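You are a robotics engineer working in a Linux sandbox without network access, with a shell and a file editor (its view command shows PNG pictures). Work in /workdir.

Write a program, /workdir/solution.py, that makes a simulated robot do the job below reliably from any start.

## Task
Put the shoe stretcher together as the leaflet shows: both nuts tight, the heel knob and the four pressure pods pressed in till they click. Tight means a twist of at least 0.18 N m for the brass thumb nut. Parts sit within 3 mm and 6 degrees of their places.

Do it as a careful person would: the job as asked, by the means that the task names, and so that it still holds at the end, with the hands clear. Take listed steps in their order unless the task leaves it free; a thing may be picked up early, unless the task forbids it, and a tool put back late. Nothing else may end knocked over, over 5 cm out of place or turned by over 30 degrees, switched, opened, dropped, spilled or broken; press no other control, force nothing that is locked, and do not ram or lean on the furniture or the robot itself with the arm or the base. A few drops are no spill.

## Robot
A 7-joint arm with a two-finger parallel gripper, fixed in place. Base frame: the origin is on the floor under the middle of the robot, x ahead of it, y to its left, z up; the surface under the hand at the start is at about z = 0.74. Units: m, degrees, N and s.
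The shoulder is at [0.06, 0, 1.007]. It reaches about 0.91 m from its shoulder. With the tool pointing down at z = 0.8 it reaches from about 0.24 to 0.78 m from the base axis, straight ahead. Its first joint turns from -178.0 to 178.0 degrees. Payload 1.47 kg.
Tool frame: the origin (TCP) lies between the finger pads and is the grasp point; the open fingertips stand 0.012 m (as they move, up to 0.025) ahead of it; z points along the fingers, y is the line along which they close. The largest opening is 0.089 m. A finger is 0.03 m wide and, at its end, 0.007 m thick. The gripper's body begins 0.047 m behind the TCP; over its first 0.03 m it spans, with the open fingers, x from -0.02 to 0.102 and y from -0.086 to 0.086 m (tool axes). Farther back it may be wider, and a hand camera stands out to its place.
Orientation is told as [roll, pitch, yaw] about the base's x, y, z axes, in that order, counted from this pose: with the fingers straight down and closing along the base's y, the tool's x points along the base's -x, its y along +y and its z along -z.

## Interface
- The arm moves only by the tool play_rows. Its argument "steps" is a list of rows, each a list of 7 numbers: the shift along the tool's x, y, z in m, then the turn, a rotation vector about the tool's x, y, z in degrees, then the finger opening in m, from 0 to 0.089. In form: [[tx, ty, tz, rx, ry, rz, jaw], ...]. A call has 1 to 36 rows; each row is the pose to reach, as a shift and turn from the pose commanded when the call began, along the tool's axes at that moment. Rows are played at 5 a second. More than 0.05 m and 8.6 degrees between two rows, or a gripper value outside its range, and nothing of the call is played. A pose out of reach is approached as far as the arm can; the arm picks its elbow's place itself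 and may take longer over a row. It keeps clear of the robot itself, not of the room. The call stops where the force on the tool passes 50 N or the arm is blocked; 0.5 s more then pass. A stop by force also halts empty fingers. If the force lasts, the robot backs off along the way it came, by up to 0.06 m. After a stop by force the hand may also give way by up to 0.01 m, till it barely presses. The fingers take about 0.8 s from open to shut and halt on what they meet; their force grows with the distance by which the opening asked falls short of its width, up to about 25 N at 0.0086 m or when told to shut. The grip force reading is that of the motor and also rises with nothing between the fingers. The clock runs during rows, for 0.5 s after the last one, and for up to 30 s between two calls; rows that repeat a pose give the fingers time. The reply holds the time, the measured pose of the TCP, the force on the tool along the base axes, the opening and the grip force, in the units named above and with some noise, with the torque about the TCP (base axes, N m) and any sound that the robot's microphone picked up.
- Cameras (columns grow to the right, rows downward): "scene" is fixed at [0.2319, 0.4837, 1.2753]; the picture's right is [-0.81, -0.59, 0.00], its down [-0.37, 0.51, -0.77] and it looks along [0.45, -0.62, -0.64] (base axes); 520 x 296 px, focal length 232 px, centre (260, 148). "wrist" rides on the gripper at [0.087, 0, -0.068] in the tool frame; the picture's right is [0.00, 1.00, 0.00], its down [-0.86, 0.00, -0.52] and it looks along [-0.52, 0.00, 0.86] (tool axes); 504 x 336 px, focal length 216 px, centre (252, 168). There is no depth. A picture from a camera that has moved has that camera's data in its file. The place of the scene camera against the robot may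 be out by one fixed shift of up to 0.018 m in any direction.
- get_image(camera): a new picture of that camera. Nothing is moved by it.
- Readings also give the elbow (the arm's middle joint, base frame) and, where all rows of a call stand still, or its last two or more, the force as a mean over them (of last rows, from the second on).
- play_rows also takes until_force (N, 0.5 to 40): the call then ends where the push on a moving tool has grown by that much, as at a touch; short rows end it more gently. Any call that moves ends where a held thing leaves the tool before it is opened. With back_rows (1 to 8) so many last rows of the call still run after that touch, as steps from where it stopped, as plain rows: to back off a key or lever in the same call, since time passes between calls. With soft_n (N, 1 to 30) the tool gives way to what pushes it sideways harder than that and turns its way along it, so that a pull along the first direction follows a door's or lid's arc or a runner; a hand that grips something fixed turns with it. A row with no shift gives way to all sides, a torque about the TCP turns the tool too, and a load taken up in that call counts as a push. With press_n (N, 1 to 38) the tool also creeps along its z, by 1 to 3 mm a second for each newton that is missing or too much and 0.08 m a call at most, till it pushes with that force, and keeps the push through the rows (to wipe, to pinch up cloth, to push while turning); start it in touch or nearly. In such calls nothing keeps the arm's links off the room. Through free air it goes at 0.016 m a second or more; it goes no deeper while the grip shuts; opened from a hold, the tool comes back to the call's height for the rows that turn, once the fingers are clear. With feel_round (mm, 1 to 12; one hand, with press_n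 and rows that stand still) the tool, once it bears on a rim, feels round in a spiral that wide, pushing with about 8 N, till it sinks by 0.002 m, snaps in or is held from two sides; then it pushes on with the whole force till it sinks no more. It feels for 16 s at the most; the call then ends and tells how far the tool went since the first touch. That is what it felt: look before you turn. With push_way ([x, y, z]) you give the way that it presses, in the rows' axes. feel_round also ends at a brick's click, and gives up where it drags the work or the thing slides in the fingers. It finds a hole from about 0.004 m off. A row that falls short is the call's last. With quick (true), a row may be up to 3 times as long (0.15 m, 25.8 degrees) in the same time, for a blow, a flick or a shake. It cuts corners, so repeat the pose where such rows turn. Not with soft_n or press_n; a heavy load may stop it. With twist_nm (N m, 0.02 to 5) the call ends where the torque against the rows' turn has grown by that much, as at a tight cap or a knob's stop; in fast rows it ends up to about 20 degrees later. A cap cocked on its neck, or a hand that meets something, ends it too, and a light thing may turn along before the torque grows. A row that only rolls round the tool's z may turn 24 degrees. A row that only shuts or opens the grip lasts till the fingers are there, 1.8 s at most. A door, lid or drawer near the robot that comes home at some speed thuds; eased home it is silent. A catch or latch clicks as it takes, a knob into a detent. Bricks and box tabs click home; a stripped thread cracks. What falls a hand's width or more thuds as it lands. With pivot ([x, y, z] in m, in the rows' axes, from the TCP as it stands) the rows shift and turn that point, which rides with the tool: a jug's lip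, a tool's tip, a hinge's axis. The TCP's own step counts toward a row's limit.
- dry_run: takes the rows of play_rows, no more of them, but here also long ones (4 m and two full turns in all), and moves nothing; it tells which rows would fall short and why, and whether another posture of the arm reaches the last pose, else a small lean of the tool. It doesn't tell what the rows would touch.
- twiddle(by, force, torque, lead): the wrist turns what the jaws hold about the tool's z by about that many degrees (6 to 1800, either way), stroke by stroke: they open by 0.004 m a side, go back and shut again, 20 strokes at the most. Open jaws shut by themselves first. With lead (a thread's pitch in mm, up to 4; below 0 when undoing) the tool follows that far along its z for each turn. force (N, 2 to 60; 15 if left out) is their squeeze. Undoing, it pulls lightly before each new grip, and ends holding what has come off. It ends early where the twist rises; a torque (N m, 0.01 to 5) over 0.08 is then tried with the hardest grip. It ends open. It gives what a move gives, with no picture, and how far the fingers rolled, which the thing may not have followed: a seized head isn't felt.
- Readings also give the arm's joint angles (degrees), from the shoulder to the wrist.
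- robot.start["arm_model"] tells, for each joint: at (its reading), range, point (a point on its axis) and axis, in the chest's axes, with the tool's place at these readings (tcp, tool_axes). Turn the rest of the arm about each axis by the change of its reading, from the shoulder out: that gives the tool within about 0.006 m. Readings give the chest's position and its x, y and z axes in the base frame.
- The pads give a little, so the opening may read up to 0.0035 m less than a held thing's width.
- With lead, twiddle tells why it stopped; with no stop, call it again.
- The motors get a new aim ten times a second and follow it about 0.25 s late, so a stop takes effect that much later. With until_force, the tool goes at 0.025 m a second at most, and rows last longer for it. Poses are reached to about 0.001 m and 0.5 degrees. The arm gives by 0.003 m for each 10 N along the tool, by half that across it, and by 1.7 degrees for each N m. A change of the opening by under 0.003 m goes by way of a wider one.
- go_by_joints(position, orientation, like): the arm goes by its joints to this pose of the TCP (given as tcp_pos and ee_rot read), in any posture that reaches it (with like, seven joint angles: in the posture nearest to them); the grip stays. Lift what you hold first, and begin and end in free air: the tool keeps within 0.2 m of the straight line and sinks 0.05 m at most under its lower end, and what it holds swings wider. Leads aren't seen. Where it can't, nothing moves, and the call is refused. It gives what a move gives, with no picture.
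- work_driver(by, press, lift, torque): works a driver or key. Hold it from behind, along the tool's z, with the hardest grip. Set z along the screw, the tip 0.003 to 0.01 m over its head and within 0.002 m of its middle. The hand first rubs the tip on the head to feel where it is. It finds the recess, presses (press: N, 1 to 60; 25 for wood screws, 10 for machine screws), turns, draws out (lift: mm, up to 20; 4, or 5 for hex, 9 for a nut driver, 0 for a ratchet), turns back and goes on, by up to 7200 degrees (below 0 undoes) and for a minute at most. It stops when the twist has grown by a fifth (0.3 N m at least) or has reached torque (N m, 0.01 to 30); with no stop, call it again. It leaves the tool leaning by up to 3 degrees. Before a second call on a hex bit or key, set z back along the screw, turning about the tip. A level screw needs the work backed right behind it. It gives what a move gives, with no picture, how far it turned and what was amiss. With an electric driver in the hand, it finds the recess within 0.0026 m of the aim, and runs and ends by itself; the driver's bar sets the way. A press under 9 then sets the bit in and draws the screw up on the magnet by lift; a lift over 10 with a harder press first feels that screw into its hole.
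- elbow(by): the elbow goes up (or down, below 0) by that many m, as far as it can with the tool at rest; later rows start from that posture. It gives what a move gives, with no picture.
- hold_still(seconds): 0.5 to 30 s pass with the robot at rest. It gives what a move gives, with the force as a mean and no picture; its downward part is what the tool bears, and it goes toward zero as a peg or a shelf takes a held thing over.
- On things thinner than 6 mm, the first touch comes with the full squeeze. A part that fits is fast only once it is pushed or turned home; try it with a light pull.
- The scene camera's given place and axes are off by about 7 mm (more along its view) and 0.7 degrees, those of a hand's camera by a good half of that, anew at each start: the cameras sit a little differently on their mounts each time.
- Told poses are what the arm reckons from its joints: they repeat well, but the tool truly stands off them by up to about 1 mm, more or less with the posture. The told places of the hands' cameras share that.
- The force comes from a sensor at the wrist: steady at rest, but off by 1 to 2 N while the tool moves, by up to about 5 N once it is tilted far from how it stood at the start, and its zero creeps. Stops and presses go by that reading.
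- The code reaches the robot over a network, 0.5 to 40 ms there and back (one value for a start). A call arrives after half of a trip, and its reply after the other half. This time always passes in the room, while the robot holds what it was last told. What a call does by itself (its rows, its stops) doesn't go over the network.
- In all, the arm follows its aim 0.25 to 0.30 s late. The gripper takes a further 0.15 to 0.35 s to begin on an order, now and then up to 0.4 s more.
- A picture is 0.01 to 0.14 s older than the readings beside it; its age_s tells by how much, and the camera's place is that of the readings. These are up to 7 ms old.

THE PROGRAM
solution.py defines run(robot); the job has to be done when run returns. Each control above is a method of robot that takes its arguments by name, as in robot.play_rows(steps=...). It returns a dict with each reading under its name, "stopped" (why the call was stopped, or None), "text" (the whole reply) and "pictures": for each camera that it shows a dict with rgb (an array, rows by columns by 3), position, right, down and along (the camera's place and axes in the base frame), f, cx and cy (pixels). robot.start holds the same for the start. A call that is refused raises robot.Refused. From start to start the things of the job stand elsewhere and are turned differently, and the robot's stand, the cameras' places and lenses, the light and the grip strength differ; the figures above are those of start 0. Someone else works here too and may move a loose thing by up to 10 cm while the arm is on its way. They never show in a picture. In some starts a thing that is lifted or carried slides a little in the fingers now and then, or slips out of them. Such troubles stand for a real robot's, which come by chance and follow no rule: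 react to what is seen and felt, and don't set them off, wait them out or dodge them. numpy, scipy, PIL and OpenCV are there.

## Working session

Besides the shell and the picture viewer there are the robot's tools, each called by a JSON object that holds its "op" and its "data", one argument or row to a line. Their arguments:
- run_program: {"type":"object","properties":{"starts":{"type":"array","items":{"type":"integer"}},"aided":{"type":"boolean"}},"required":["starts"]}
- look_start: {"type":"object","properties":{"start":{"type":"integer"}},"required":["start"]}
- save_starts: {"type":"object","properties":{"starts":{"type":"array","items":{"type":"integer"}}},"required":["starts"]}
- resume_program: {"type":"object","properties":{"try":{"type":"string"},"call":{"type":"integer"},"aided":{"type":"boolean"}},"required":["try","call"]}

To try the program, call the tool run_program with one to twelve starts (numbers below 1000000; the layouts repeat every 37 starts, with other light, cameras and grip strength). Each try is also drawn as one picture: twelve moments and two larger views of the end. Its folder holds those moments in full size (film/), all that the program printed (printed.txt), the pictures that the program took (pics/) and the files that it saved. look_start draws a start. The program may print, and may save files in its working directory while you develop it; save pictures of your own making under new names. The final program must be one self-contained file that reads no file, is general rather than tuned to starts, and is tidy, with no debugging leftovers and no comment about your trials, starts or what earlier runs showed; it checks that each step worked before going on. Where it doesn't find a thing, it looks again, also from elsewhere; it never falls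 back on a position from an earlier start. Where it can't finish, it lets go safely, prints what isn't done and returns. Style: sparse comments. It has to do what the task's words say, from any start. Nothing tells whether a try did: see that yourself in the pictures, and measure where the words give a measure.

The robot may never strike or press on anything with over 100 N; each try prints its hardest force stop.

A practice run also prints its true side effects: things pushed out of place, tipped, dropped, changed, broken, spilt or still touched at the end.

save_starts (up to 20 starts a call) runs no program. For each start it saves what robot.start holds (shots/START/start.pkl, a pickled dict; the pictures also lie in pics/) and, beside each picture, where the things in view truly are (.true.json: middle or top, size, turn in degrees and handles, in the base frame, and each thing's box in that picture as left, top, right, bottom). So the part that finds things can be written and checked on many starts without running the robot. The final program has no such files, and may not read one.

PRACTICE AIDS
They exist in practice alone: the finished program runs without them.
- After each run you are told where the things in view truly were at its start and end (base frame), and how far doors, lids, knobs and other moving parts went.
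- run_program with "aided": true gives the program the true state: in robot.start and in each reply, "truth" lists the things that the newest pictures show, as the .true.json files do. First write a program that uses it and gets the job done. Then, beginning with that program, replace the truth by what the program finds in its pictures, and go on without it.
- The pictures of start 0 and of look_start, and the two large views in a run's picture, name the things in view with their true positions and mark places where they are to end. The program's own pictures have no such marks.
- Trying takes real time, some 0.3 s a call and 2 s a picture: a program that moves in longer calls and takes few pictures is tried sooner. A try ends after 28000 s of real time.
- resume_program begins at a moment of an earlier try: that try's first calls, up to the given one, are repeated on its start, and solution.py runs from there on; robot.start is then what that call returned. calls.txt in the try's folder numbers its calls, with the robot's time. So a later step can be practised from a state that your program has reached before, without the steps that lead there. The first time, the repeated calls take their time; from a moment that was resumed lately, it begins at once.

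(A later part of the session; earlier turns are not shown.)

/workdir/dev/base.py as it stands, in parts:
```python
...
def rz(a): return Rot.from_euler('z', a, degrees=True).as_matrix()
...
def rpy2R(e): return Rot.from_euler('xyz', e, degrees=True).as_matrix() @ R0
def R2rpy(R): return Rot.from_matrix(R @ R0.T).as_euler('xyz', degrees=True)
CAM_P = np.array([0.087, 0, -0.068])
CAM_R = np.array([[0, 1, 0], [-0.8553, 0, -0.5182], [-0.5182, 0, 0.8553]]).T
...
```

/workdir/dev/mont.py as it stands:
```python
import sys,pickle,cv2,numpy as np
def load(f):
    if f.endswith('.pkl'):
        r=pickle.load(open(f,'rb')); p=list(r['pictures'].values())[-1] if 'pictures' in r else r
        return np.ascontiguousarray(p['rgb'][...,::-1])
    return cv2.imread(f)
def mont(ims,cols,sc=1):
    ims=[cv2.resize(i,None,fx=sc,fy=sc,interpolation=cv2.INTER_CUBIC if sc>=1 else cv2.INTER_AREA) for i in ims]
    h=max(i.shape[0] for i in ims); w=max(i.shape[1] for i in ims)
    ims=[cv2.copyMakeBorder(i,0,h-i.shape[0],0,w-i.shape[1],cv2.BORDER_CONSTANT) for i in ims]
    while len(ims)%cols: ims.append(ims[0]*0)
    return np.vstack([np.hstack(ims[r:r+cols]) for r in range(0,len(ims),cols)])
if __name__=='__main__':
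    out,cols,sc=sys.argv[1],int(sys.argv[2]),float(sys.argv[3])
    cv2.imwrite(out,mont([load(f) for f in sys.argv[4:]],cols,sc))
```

View /workdir/pics/a.png

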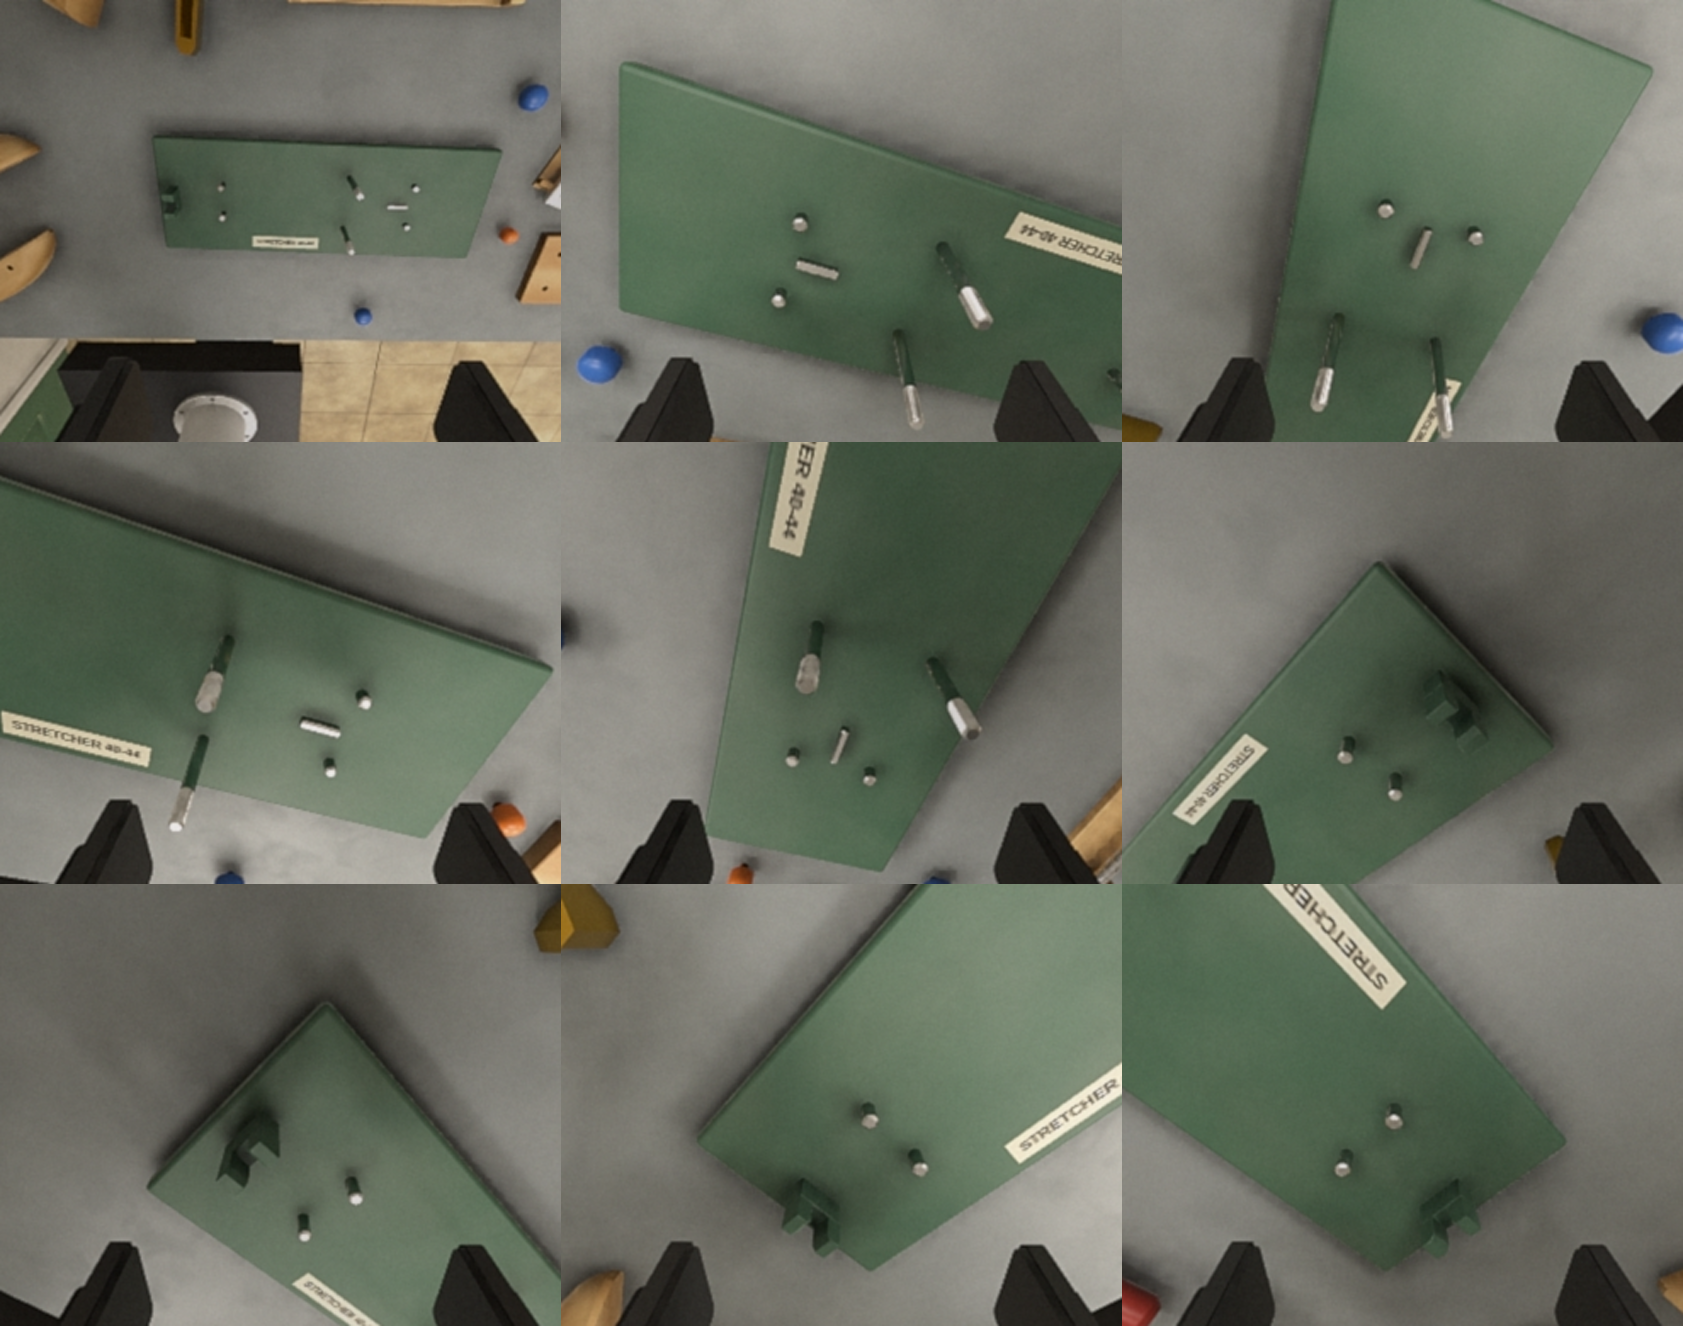

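View /workdir/pics/b.png

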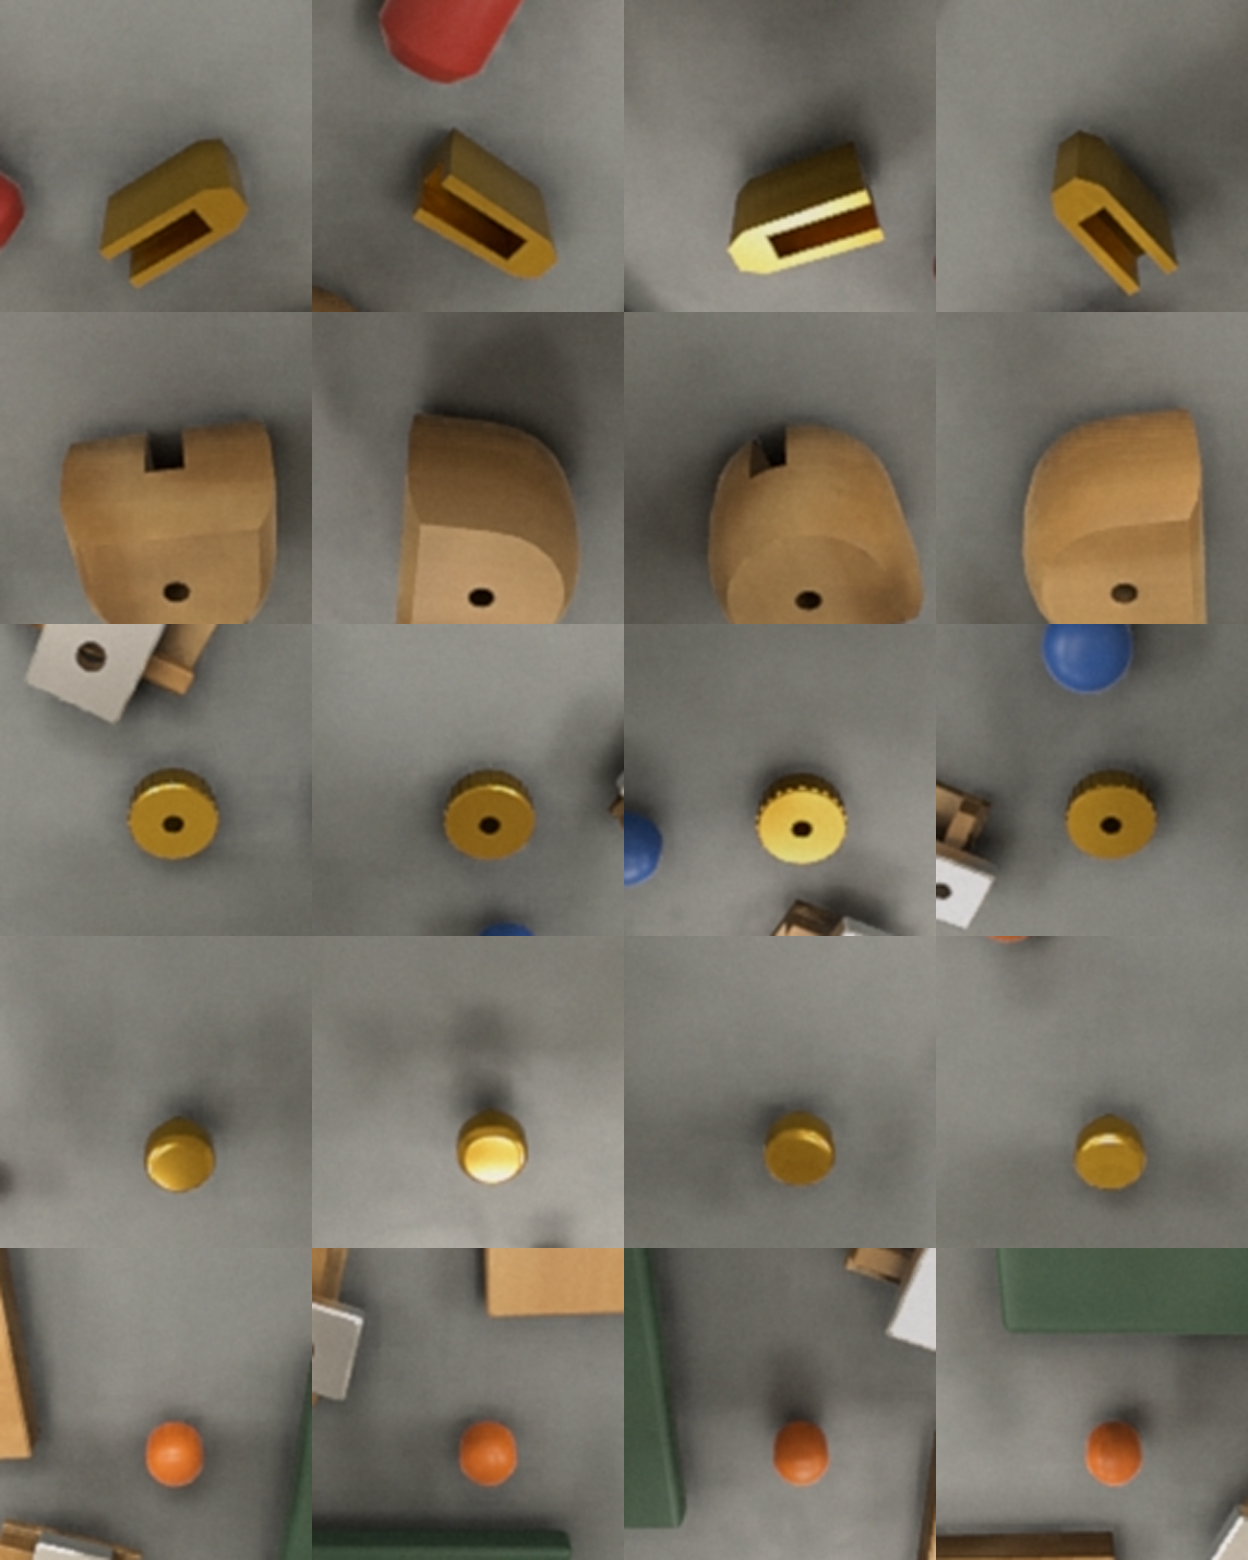

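```bash
cd /workdir; python3 -c "
import sys; sys.path.insert(0,'dev')
from mont import *
S=pickle.load(open('runs/006_start0/shots.pkl','rb'))
I=[s['pic']['rgb'][...,::-1] for s in S]
cv2.imwrite('pics/a.png',mont([i[70:260,140:364] for i in I[17:25]+I[37:45]],4,1.8))
"
```

```text
(no output)
```

View /workdir/pics/a.png

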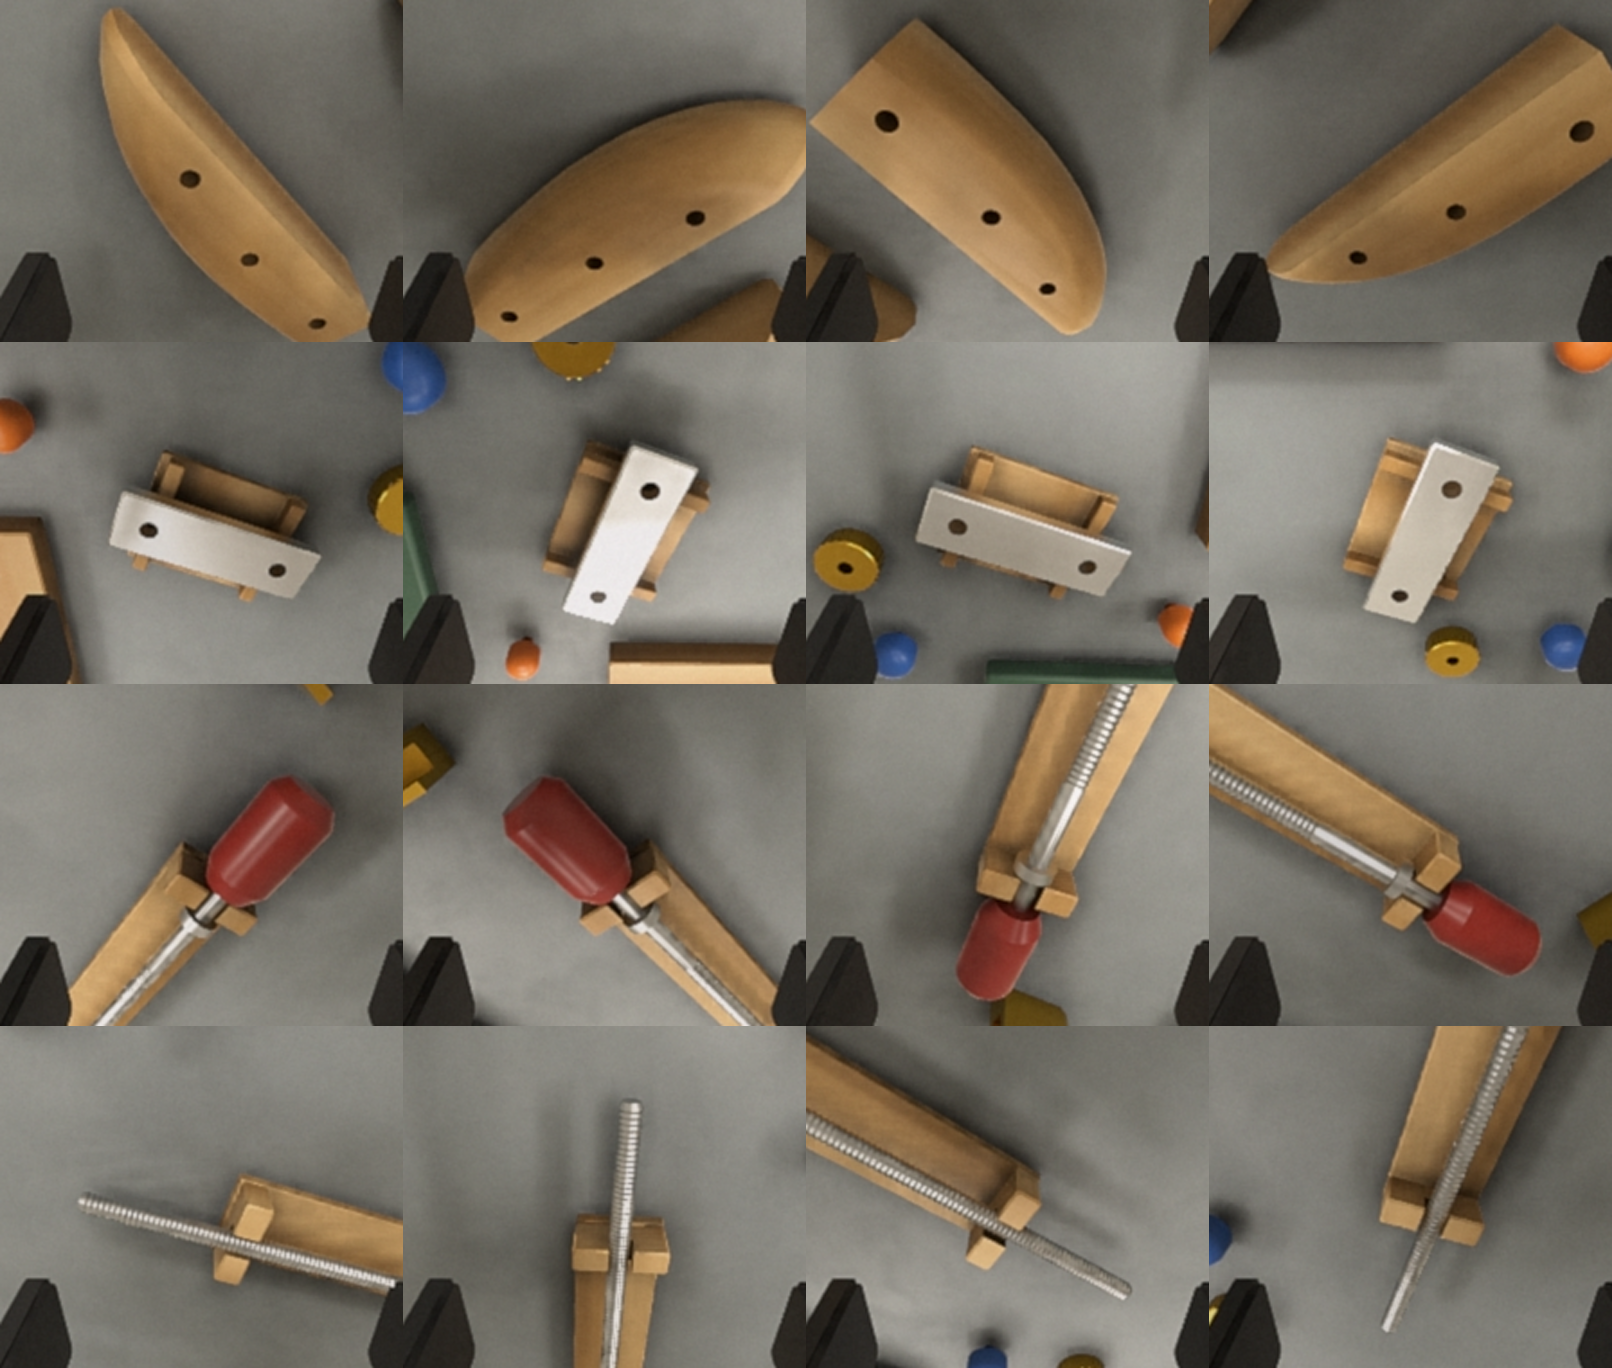

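```bash
cd /workdir; cat > dev/ba.py <<'EOF'
import sys; sys.path.insert(0,'dev')
from base import *
from mont import mont
from scipy.optimize import least_squares
from scipy import ndimage as ndi
S=pickle.load(open('runs/006_start0/shots.pkl','rb'))
def cam(i,c):
    p=S[i]['pic']; R=np.column_stack([p['right'],p['down'],p['along']]); t=np.array(p['position'])
    return R@Rot.from_rotvec(c[3:6]).as_matrix(), t+R@c[:3]
def proj(i,P,c):
    R,t=cam(i,c); q=(np.atleast_2d(P)-t)@R; x=q[:,:2]/q[:,2:]
    x=x*(1+c[7]*(x**2).sum(1,keepdims=True))
    return x*216.1*(1+c[6])+[251.5,167.5]
def back(i,uv,z,c):
    R,t=cam(i,c); d=R@np.r_[(np.array(uv)-[251.5,167.5])/216.1/(1+c[6]),1]; return t+d*(z-t[2])/d[2]
def blob(i,uv,sign,r=9):
    g=S[i]['pic']['rgb'].astype(float); g=g[...,0] if sign<0 else g[...,0]+g[...,2]-g[...,1]
    g=ndi.gaussian_filter(g,0.7)*sign
    u,v=np.round(uv).astype(int)
    if u<r or v<r or u>503-r or v>335-r: return None
    w=g[v-r:v+r+1,u-r:u+r+1]; bg=np.median(w); th=(bg+w.max())/2
    if w.max()-bg<35: return None
    l,n=ndi.label(w>th); m=l==l.flat[w.argmax()]
    if m[0].any() or m[-1].any() or m[:,0].any() or m[:,-1].any(): return None
    wt=np.clip((w-bg)/(w.max()-bg)*2-0.5,0,1)*ndi.binary_dilation(m)
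    y,x=ndi.center_of_mass(wt); return np.array([u-r+x,v-r+y]),wt.sum()
if __name__=='__main__':
    c=np.zeros(8)
    def A(i,x,y): k=i; return (90+(x-561*(k%3))/1.7,(y-442*(k//3))/1.7)
    def B(k,x,y): return (140+(x-403*(k%4))/1.8,70+(y-342*(k//4))/1.8)
    pts=[('tp1',back(1,A(1,800,223),0.756,c),1,range(1,5)),('tp2',back(1,A(1,779,300),0.756,c),1,range(1,5)),
     ('hp1',back(5,A(5,1345,757),0.76,c),1,range(5,9)),('hp2',back(5,A(5,1396,794),0.76,c),1,range(5,9)),
     ('toe0',back(19,B(2,887,121),0.776,c),-1,range(17,21)),('toe1',back(19,B(2,991,217),0.776,c),-1,range(17,21)),('toe2',back(19,B(2,1047,289),0.776,c),-1,range(17,21)),
     ('l0',back(21,B(4,149,530),0.758,c),-1,range(21,25)),('l1',back(21,B(4,277,570),0.758,c),-1,range(21,25)),
     ('nut',np.array([0.52,-0.369,0.751]),-1,range(21,29)),('heel',back(13,(187+176/2.4,95+280/2.4),0.785,c),-1,range(13,17))]
    P=np.array([p[1] for p in pts])
    for it in range(3):
        obs=[]
        for k,p in enumerate(pts):
            for i in p[3]:
                b=blob(i,proj(i,P[k],c)[0],p[2],12 if it==0 else 9)
                if b: obs.append((k,i,b[0],b[1]))
        def res(x):
            Q=x[8:].reshape(-1,3)
            return np.r_[np.concatenate([proj(i,Q[k],x[:8])[0]-uv for k,i,uv,_ in obs]),x[:3]/0.02,x[6:8]*1000,(Q[4,2]-0.776)*2000,(Q[9,2]-.751)*2000,(Q[10,2]-.785)*2000]
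        o=least_squares(res,np.r_[c,P.ravel()],loss='soft_l1',x_scale=0.001); c=o.x[:8]; P=o.x[8:].reshape(-1,3)
        print(len(obs),np.sqrt(np.mean(o.fun[:2*len(obs)]**2)),c[:3]*1000,np.degrees(c[3:6]),c[6:])
    np.set_printoptions(precision=2,suppress=True)
    for k,p in enumerate(pts):
        print(p[0],P[k]*1000,(P[k]-[.412,-.139,.74])@rz(-92)*1000,[ (i,tuple(np.round(o.fun[2*n:2*n+2],1).tolist())) for n,(kk,i,_,_) in enumerate(obs) if kk==k])
    np.save('dev/c6.npy',c)
    for i in (1,5,9,30):
        p=S[i]['pic']; R=rpy2R(S[i]['rot']); print(R.T@(p['position']-S[i]['tcp'])*1000, R.T@p['along']*100)
EOF
python3 dev/ba.py
```

```text
15 0.0380380426704673 [-5.24715696  4.71794796  0.59805089] [ 1.04974542 -0.19775802  0.65434945] [-5.46833998e-08  2.49671409e-08]
31 0.16388130215078442 [-4.71408409  0.93149877  1.09571443] [-0.07798621 -0.45329724 -0.53137801] [-7.95938960e-06 -1.87133126e-06]
34 0.18926177818021417 [-5.24094835  0.34135711  1.18946338] [-0.30037858 -0.27375615 -0.45955355] [-1.23451701e-05 -2.05106682e-06]
tp1 [ 388.25 -226.6   762.53] [ 88.37 -20.68  22.53] [(1, (0.0, 0.2)), (2, (0.3, 0.1)), (3, (0.1, -0.4)), (4, (-0.2, -0.0))]
tp2 [ 428.33 -227.86  762.57] [88.24 19.42 22.57] [(1, (0.1, -0.2)), (2, (0.0, -0.0)), (3, (-0.2, -0.2)), (4, (0.0, 0.4))]
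hp1 [426.78 -88.58 692.1 ] [-50.9   13.01 -47.9 ] [(5, (0.0, -0.0))]
hp2 [414.29 -22.24 793.15] [-116.77   -1.79   53.15] [(5, (0.4, -0.6)), (6, (0.4, 0.5))]
toe0 [423.71 261.45 775.97] [-400.62   -2.27   35.97] [(17, (-0.0, 0.0)), (18, (-0.4, 0.2)), (19, (0.0, -0.0)), (20, (-0.3, -0.0))]
toe1 [448.28 239.43 801.52] [-379.47   23.05   61.52] [(19, (0.0, -0.0))]
toe2 [449.26 172.44 765.2 ] [-312.55   26.37   25.2 ] [(19, (0.0, 0.0))]
l0 [ 417.66 -391.57  734.87] [252.22  14.47  -5.13] [(21, (0.0, 0.0))]
l1 [ 470.36 -394.42  758.13] [253.23  67.24  18.13] [(21, (0.2, 0.1)), (22, (0.1, 0.2)), (23, (-0.1, -0.0)), (24, (0.2, -0.3))]
nut [ 518.95 -369.18  751.02] [226.31 114.92  11.02] [(21, (0.0, -0.1)), (22, (0.0, 0.1)), (23, (-0.2, -0.0)), (24, (0.0, -0.2)), (25, (-0.1, 0.0)), (26, (0.0, 0.1)), (27, (0.0, 0.1)), (28, (0.1, -0.1))]
heel [589.35  69.67 785.01] [-214.74  169.96   45.01] [(13, (0.0, -0.3)), (14, (-0.1, 0.1)), (15, (0.0, -0.1)), (16, (-0.3, 0.2))]
[ 87.26   0.21 -67.15] [-51.8   -0.06  85.53]
[ 87.64  -0.54 -66.85] [-51.79   0.03  85.55]
[ 86.84   0.68 -67.05] [-51.82  -0.13  85.53]
[ 86.    -0.08 -66.75] [-51.7  -0.1  85.6]
```

```bash
cd /workdir; cat > /tmp/a.py <<'EOF'
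import sys; sys.path.insert(0,'dev')
from ba import *
np.set_printoptions(precision=2,suppress=True)
for i in list(range(0,21))+[29,30,31,32]:
    p=S[i]['pic']; R=rpy2R(S[i]['rot']); Rc=np.column_stack([p['right'],p['down'],p['along']])
    R2=Rc@CAM_R.T
    print(i,np.array(S[i]['tcp'])*1000,S[i]['rot'],(p['position']-R2@CAM_P-S[i]['tcp'])*1000, Rot.from_matrix(R.T@R2).as_rotvec(degrees=True))
for k in range(8):
    s=pickle.load(open(f'shots/{k}/start.pkl','rb')); p=s['pictures']['wrist']; Rc=np.column_stack([p['right'],p['down'],p['along']]);R2=Rc@CAM_R.T
    print(k,R2.T@(p['position']-s['tcp_pos'])*1000,R2rpy(R2), np.array(s['arm_model']['tcp'])*1000+np.array(s['chest position'])*1000-np.array(s['tcp_pos'])*1000)
EOF
python3 /tmp/a.py
```

```text
0 [ 449.9 -100.3 1049.4] [0.0, -0.1, 180.0] [-0.93  0.49 -1.19] [0.02 0.16 0.04]
1 [ 409.8 -198.5  839.6] [0.0, -0.1, 15.4] [-0.3   0.06 -0.86] [0.02 0.01 0.04]
2 [ 409.7 -198.6  839.7] [0.0, -0.1, 105.4] [-0.72  0.65 -1.21] [ 0.03  0.04 -0.02]
3 [ 409.7 -198.6  839.7] [0.1, -0.1, -164.6] [-0.83  0.15 -1.25] [0.02 0.13 0.03]
4 [ 409.7 -198.7  839.8] [0.2, -0.1, -74.7] [-0.47 -0.15 -1.41] [-0.04  0.04  0.08]
5 [416.5 -14.3 829.4] [0.2, 0.1, -47.5] [-0.82  0.14 -1.18] [-0.02  0.02 -0.  ]
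6 [416.2 -14.2 830. ] [0.0, 0.0, -137.2] [-1.02  0.31 -1.32] [-0.02  0.14  0.03]
7 [416.1 -14.3 830. ] [-0.1, 0.0, 132.7] [-0.82  0.59 -1.29] [0.03 0.13 0.06]
8 [416.  -14.2 830. ] [-0.2, -0.1, 42.8] [-0.26  0.5  -1.2 ] [ 0.01  0.04 -0.02]
9 [558.8 -22.4 810.1] [0.0, 0.1, 42.6] [-0.23  0.49 -0.96] [0.04 0.   0.08]
10 [559.3 -22.1 810.3] [0.1, 0.2, 117.5] [-0.79  0.77 -1.35] [0.02 0.09 0.08]
11 [558.9 -22.1 809.9] [0.0, -0.1, -122.4] [-0.74  0.08 -1.04] [-0.04  0.12  0.05]
12 [559.4 -22.4 810.2] [0.0, 0.2, -47.6] [-0.58  0.18 -1.53] [-0.06  0.08  0.07]
13 [592.   69.  809.4] [-0.1, 0.1, -37.6] [-0.25 -0.02 -1.16] [-0.09  0.    0.08]
14 [592.4  68.9 809.8] [0.0, 0.0, -112.5] [-0.72 -0.12 -1.29] [-0.04  0.12  0.08]
15 [591.7  69.1 809.9] [0.0, -0.1, 127.3] [-0.79  0.56 -1.26] [0.09 0.13 0.02]
16 [592.1  68.8 810.1] [0.0, -0.1, 52.3] [-0.53  0.6  -1.39] [0.01 0.02 0.01]
17 [450.  209.  809.9] [0.0, 0.1, 73.0] [-0.54  0.57 -1.36] [0.01 0.   0.03]
18 [450.  208.9 810.2] [0.1, 0.2, 163.2] [-1.24  0.41 -1.46] [0.01 0.1  0.11]
19 [449.8 209.2 810.4] [0.2, 0.2, -106.9] [-0.66  0.18 -1.21] [-0.01  0.07 -0.  ]
20 [450.  209.1 810.2] [-0.1, -0.2, -16.9] [-0.37  0.55 -1.13] [-0.04  0.09  0.03]
29 [ 542.1 -529.   809.5] [0.3, 0.1, -92.5] [-0.62 -0.26 -1.21] [-0.02  0.04  0.07]
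30 [ 542.  -529.2  810.1] [0.1, 0.1, 177.4] [-0.9   0.24 -1.38] [0.03 0.08 0.06]
31 [ 542.7 -529.2  809.6] [-0.1, 0.2, 87.2] [-0.66  0.61 -1.47] [0.03 0.04 0.03]
32 [ 542.6 -529.1  809.5] [-0.2, 0.0, -2.6] [-0.31  0.36 -1.31] [-0.04  0.01 -0.  ]
0 [ 87.41   0.48 -67.  ] [-0.   -0.   -0.01] [0.1 0.3 0.1]
1 [ 86.35   0.67 -66.81] [-0.04  0.13  0.08] [-0.1  0.   0.2]
2 [ 86.96   0.89 -66.94] [-0.02  0.04  0.14] [ 0.1  0.1 -0.2]
3 [ 86.3    0.39 -66.94] [ 0.04 -0.09 -0.04] [0.1 0.  0.1]
4 [ 86.11   0.2  -67.06] [-0.05  0.09  0.04] [0.1 0.3 0. ]
5 [ 86.12   0.32 -67.08] [ 0.    0.01 -0.12] [0.3 0.4 0.1]
6 [ 87.02   0.46 -67.4 ] [-0.02  0.01 -0.01] [0.3 0.1 0.1]
7 [ 86.92  -0.46 -66.95] [-0.01  0.1   0.1 ] [ 0.1 -0.2  0. ]
```

```bash
cd /workdir; python3 - <<'EOF'
s=open('dev/ba.py').read()
s=s.replace("""    return R@Rot.from_rotvec(c[3:6])""","""    if MODE:
        T=rpy2R(S[i]['rot']); R=T@CAM_R; t=S[i]['tcp']+T@CAM_P
    return R@Rot.from_rotvec(c[3:6])""")
s=s.replace("def cam(i,c):","import os\nMODE=int(os.environ.get('MODE',1)); W=float(os.environ.get('W',1e5))\ndef cam(i,c):")
s=s.replace("    c=np.zeros(8)\n","    c=np.array([-.00524,.00034,.0012,-.0052,-.0048,-.008,0,0])\n").replace("x[6:8]*1000","x[6:8]*W")
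s=s.replace("    for i in (1,5,9,30):","    for i in ():")
open('dev/ba.py','w').write(s)
EOF
MODE=0 python3 dev/ba.py | sed -n 3p;MODE=0 W=1 python3 dev/ba.py | sed -n 3p; W=1 python3 dev/ba.py | sed -n 3p; python3 dev/ba.py
```

```text
48 0.17566357262586962 [-5.23612286  0.37630511  1.18349696] [-0.28627819 -0.27813241 -0.46077012] [-1.59310513e-09 -3.13623871e-10]
48 0.16687811313947315 [-5.18229987  0.78739437  3.29800655] [-0.10434628 -0.3057734  -0.46155082] [-0.01695524  0.00518092]
48 0.19808812332639888 [-4.73997727  0.48571406  3.34799337] [-0.06420215 -0.49364147 -0.46464694] [-0.00889165  0.00407656]
43 0.1592570203403961 [-4.79169189  0.1257813   2.26897013] [-0.21806615 -0.46735076 -0.45523307] [-3.16629000e-10  5.30625965e-11]
48 0.20067762160007527 [-4.75855307  0.28212803  2.27869959] [-0.15591009 -0.48159653 -0.46411333] [-8.13880074e-10 -1.19549016e-10]
48 0.20062734905203694 [-4.75913823  0.2828533   2.27875703] [-0.15561491 -0.48136815 -0.46402742] [-8.12755447e-10 -1.19358179e-10]
tp1 [ 388.71 -226.82  762.4 ] [ 88.58 -20.21  22.4 ] [(1, (-0.2, 0.2)), (2, (0.5, 0.3)), (3, (0.2, -0.5)), (4, (-0.1, -0.2))]
tp2 [ 428.83 -228.13  762.35] [88.49 19.93 22.35] [(1, (-0.1, -0.1)), (2, (0.2, 0.2)), (3, (-0.1, -0.3)), (4, (0.1, 0.3))]
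hp1 [400.1  -39.51 767.24] [-99.01 -15.37  27.24] [(5, (-0.6, -0.3)), (6, (-0.1, -0.4)), (7, (0.3, 0.0)), (8, (-0.4, 0.7))]
hp2 [430.37 -40.36 767.56] [-99.22  14.92  27.56] [(5, (-0.3, 0.1)), (6, (-0.0, -0.4)), (7, (0.2, 0.0)), (8, (0.1, 0.3))]
toe0 [424.36 260.94 776.02] [-400.13   -1.61   36.02] [(17, (0.0, -0.0)), (18, (0.1, 0.0)), (19, (0.1, -0.0)), (20, (0.1, -0.0))]
toe1 [442.   220.74 776.07] [-360.57   17.42   36.07] [(17, (0.0, -0.1)), (18, (0.1, 0.1)), (19, (0.2, 0.0)), (20, (0.2, -0.1))]
toe2 [451.76 183.66 776.08] [-323.85   28.48   36.08] [(17, (0.1, -0.1)), (18, (0.0, 0.0)), (19, (0.1, 0.1)), (20, (0.2, 0.1))]
l0 [ 422.12 -376.76  757.77] [237.27  18.41  17.77] [(21, (0.2, 0.2)), (22, (-0.2, 0.0)), (23, (0.0, -0.0)), (24, (0.0, -0.2))]
l1 [ 470.95 -394.74  757.86] [253.53  67.83  17.86] [(21, (-0.0, 0.2)), (22, (-0.3, -0.0)), (23, (-0.1, -0.2)), (24, (0.1, -0.0))]
nut [ 519.58 -369.55  750.95] [226.65 115.56  10.95] [(21, (-0.1, 0.4)), (22, (-0.3, 0.1)), (23, (-0.0, -0.1)), (24, (0.0, 0.4)), (25, (-0.1, -0.1)), (26, (0.2, -0.2)), (27, (-0.2, -0.1)), (28, (0.1, -0.1))]
heel [589.93  69.42 785.03] [-214.5   170.55   45.03] [(13, (-0.0, -0.1)), (14, (-0.1, 0.1)), (15, (-0.1, -0.1)), (16, (-0.1, -0.0))]
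```

```bash
cd /workdir; cat > dev/ortho.py <<'EOF'
import sys; sys.path.insert(0,'dev')
from ba import *
c=np.load('dev/c6.npy')
def ortho(i,o,U,V,ur,vr,s,grid=10,pr=None,img=None):
    u=np.arange(ur[0],ur[1],1/s); v=np.arange(vr[1],vr[0],-1/s)
    uu,vv=np.meshgrid(u,v); P=np.array(o)+(uu[...,None]*U+vv[...,None]*V)/1000
    q=(proj(i,P.reshape(-1,3),c) if pr is None else pr(P.reshape(-1,3))).reshape(*uu.shape,2).astype(np.float32)
    im=cv2.remap(np.ascontiguousarray((S[i]['pic']['rgb'] if img is None else img)[...,::-1]),q[...,0],q[...,1],cv2.INTER_CUBIC)
    ov=im.copy()
    for a in range(int(np.ceil(ur[0]/grid))*grid,ur[1],grid):
        x=int(round((a-ur[0])*s)); cv2.line(ov,(x,0),(x,im.shape[0]),(255,255,0),1)
    for a in range(int(np.ceil(vr[0]/grid))*grid,vr[1],grid):
        y=int(round((vr[1]-a)*s)); cv2.line(ov,(0,y),(im.shape[1],y),(255,255,0),1)
    im=cv2.addWeighted(im,0.75,ov,0.25,0)
    for a in range(int(np.ceil(ur[0]/grid))*grid,ur[1],grid): cv2.putText(im,str(a),(int((a-ur[0])*s)+1,11),0,0.35,(0,255,255))
    for a in range(int(np.ceil(vr[0]/grid))*grid,vr[1],grid): cv2.putText(im,str(a),(0,int((vr[1]-a)*s)-1),0,0.35,(0,255,255))
    return im
def top(i,x,y,z,yaw,ur,vr,s,**k):
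    R=rz(yaw); return ortho(i,[x,y,0.74+z/1000],R[:,0],R[:,1],ur,vr,s,**k)
EOF
cat > /tmp/a.py <<'EOF'
import sys; sys.path.insert(0,'dev')
from ortho import *
a=[top(i,.4118,-.139,12,-92,(-170,170),(-65,65),4.5) for i in (3,7)]
b=[top(i,.4118,-.139,z,-92,(-175,-135),(-25,25),7.5) for i,z in ((5,12),(5,40),(7,40))]+[top(i,.4118,-.139,72,-92,(10,50),(-40,40),4.7) for i in (1,3,4)]
b=np.hstack([x[:375] for x in b])
cv2.imwrite('pics/a.png',mont(a+[b],1)[:-200])
a=[top(i,.559,-.022,27,170,(-25,25),(-15,15),8,grid=5) for i in (9,10,11,12)]
b=[top(i,.58993,.06942,45,150,(-33,33),(-33,33),6) for i in (13,14,15,16)]
d=[top(i,.4465,-.3857,17.8,-110.2+90,(-50,50),(-32,32),4) for i in (21,22,23,24)]
e=[top(i,.592,-.195,20,-91,(-150,-17),(-20,20),6) for i in (39,40)]
f=[top(i,.592,-.195,20,-91,(17,150),(-20,20),6) for i in (41,42)]
cv2.imwrite('pics/b.png',np.vstack([np.hstack(r)[:,:1580] for r in (a,b,d,e,f)]))
EOF
python3 /tmp/a.py
```

```text
(no output)
```

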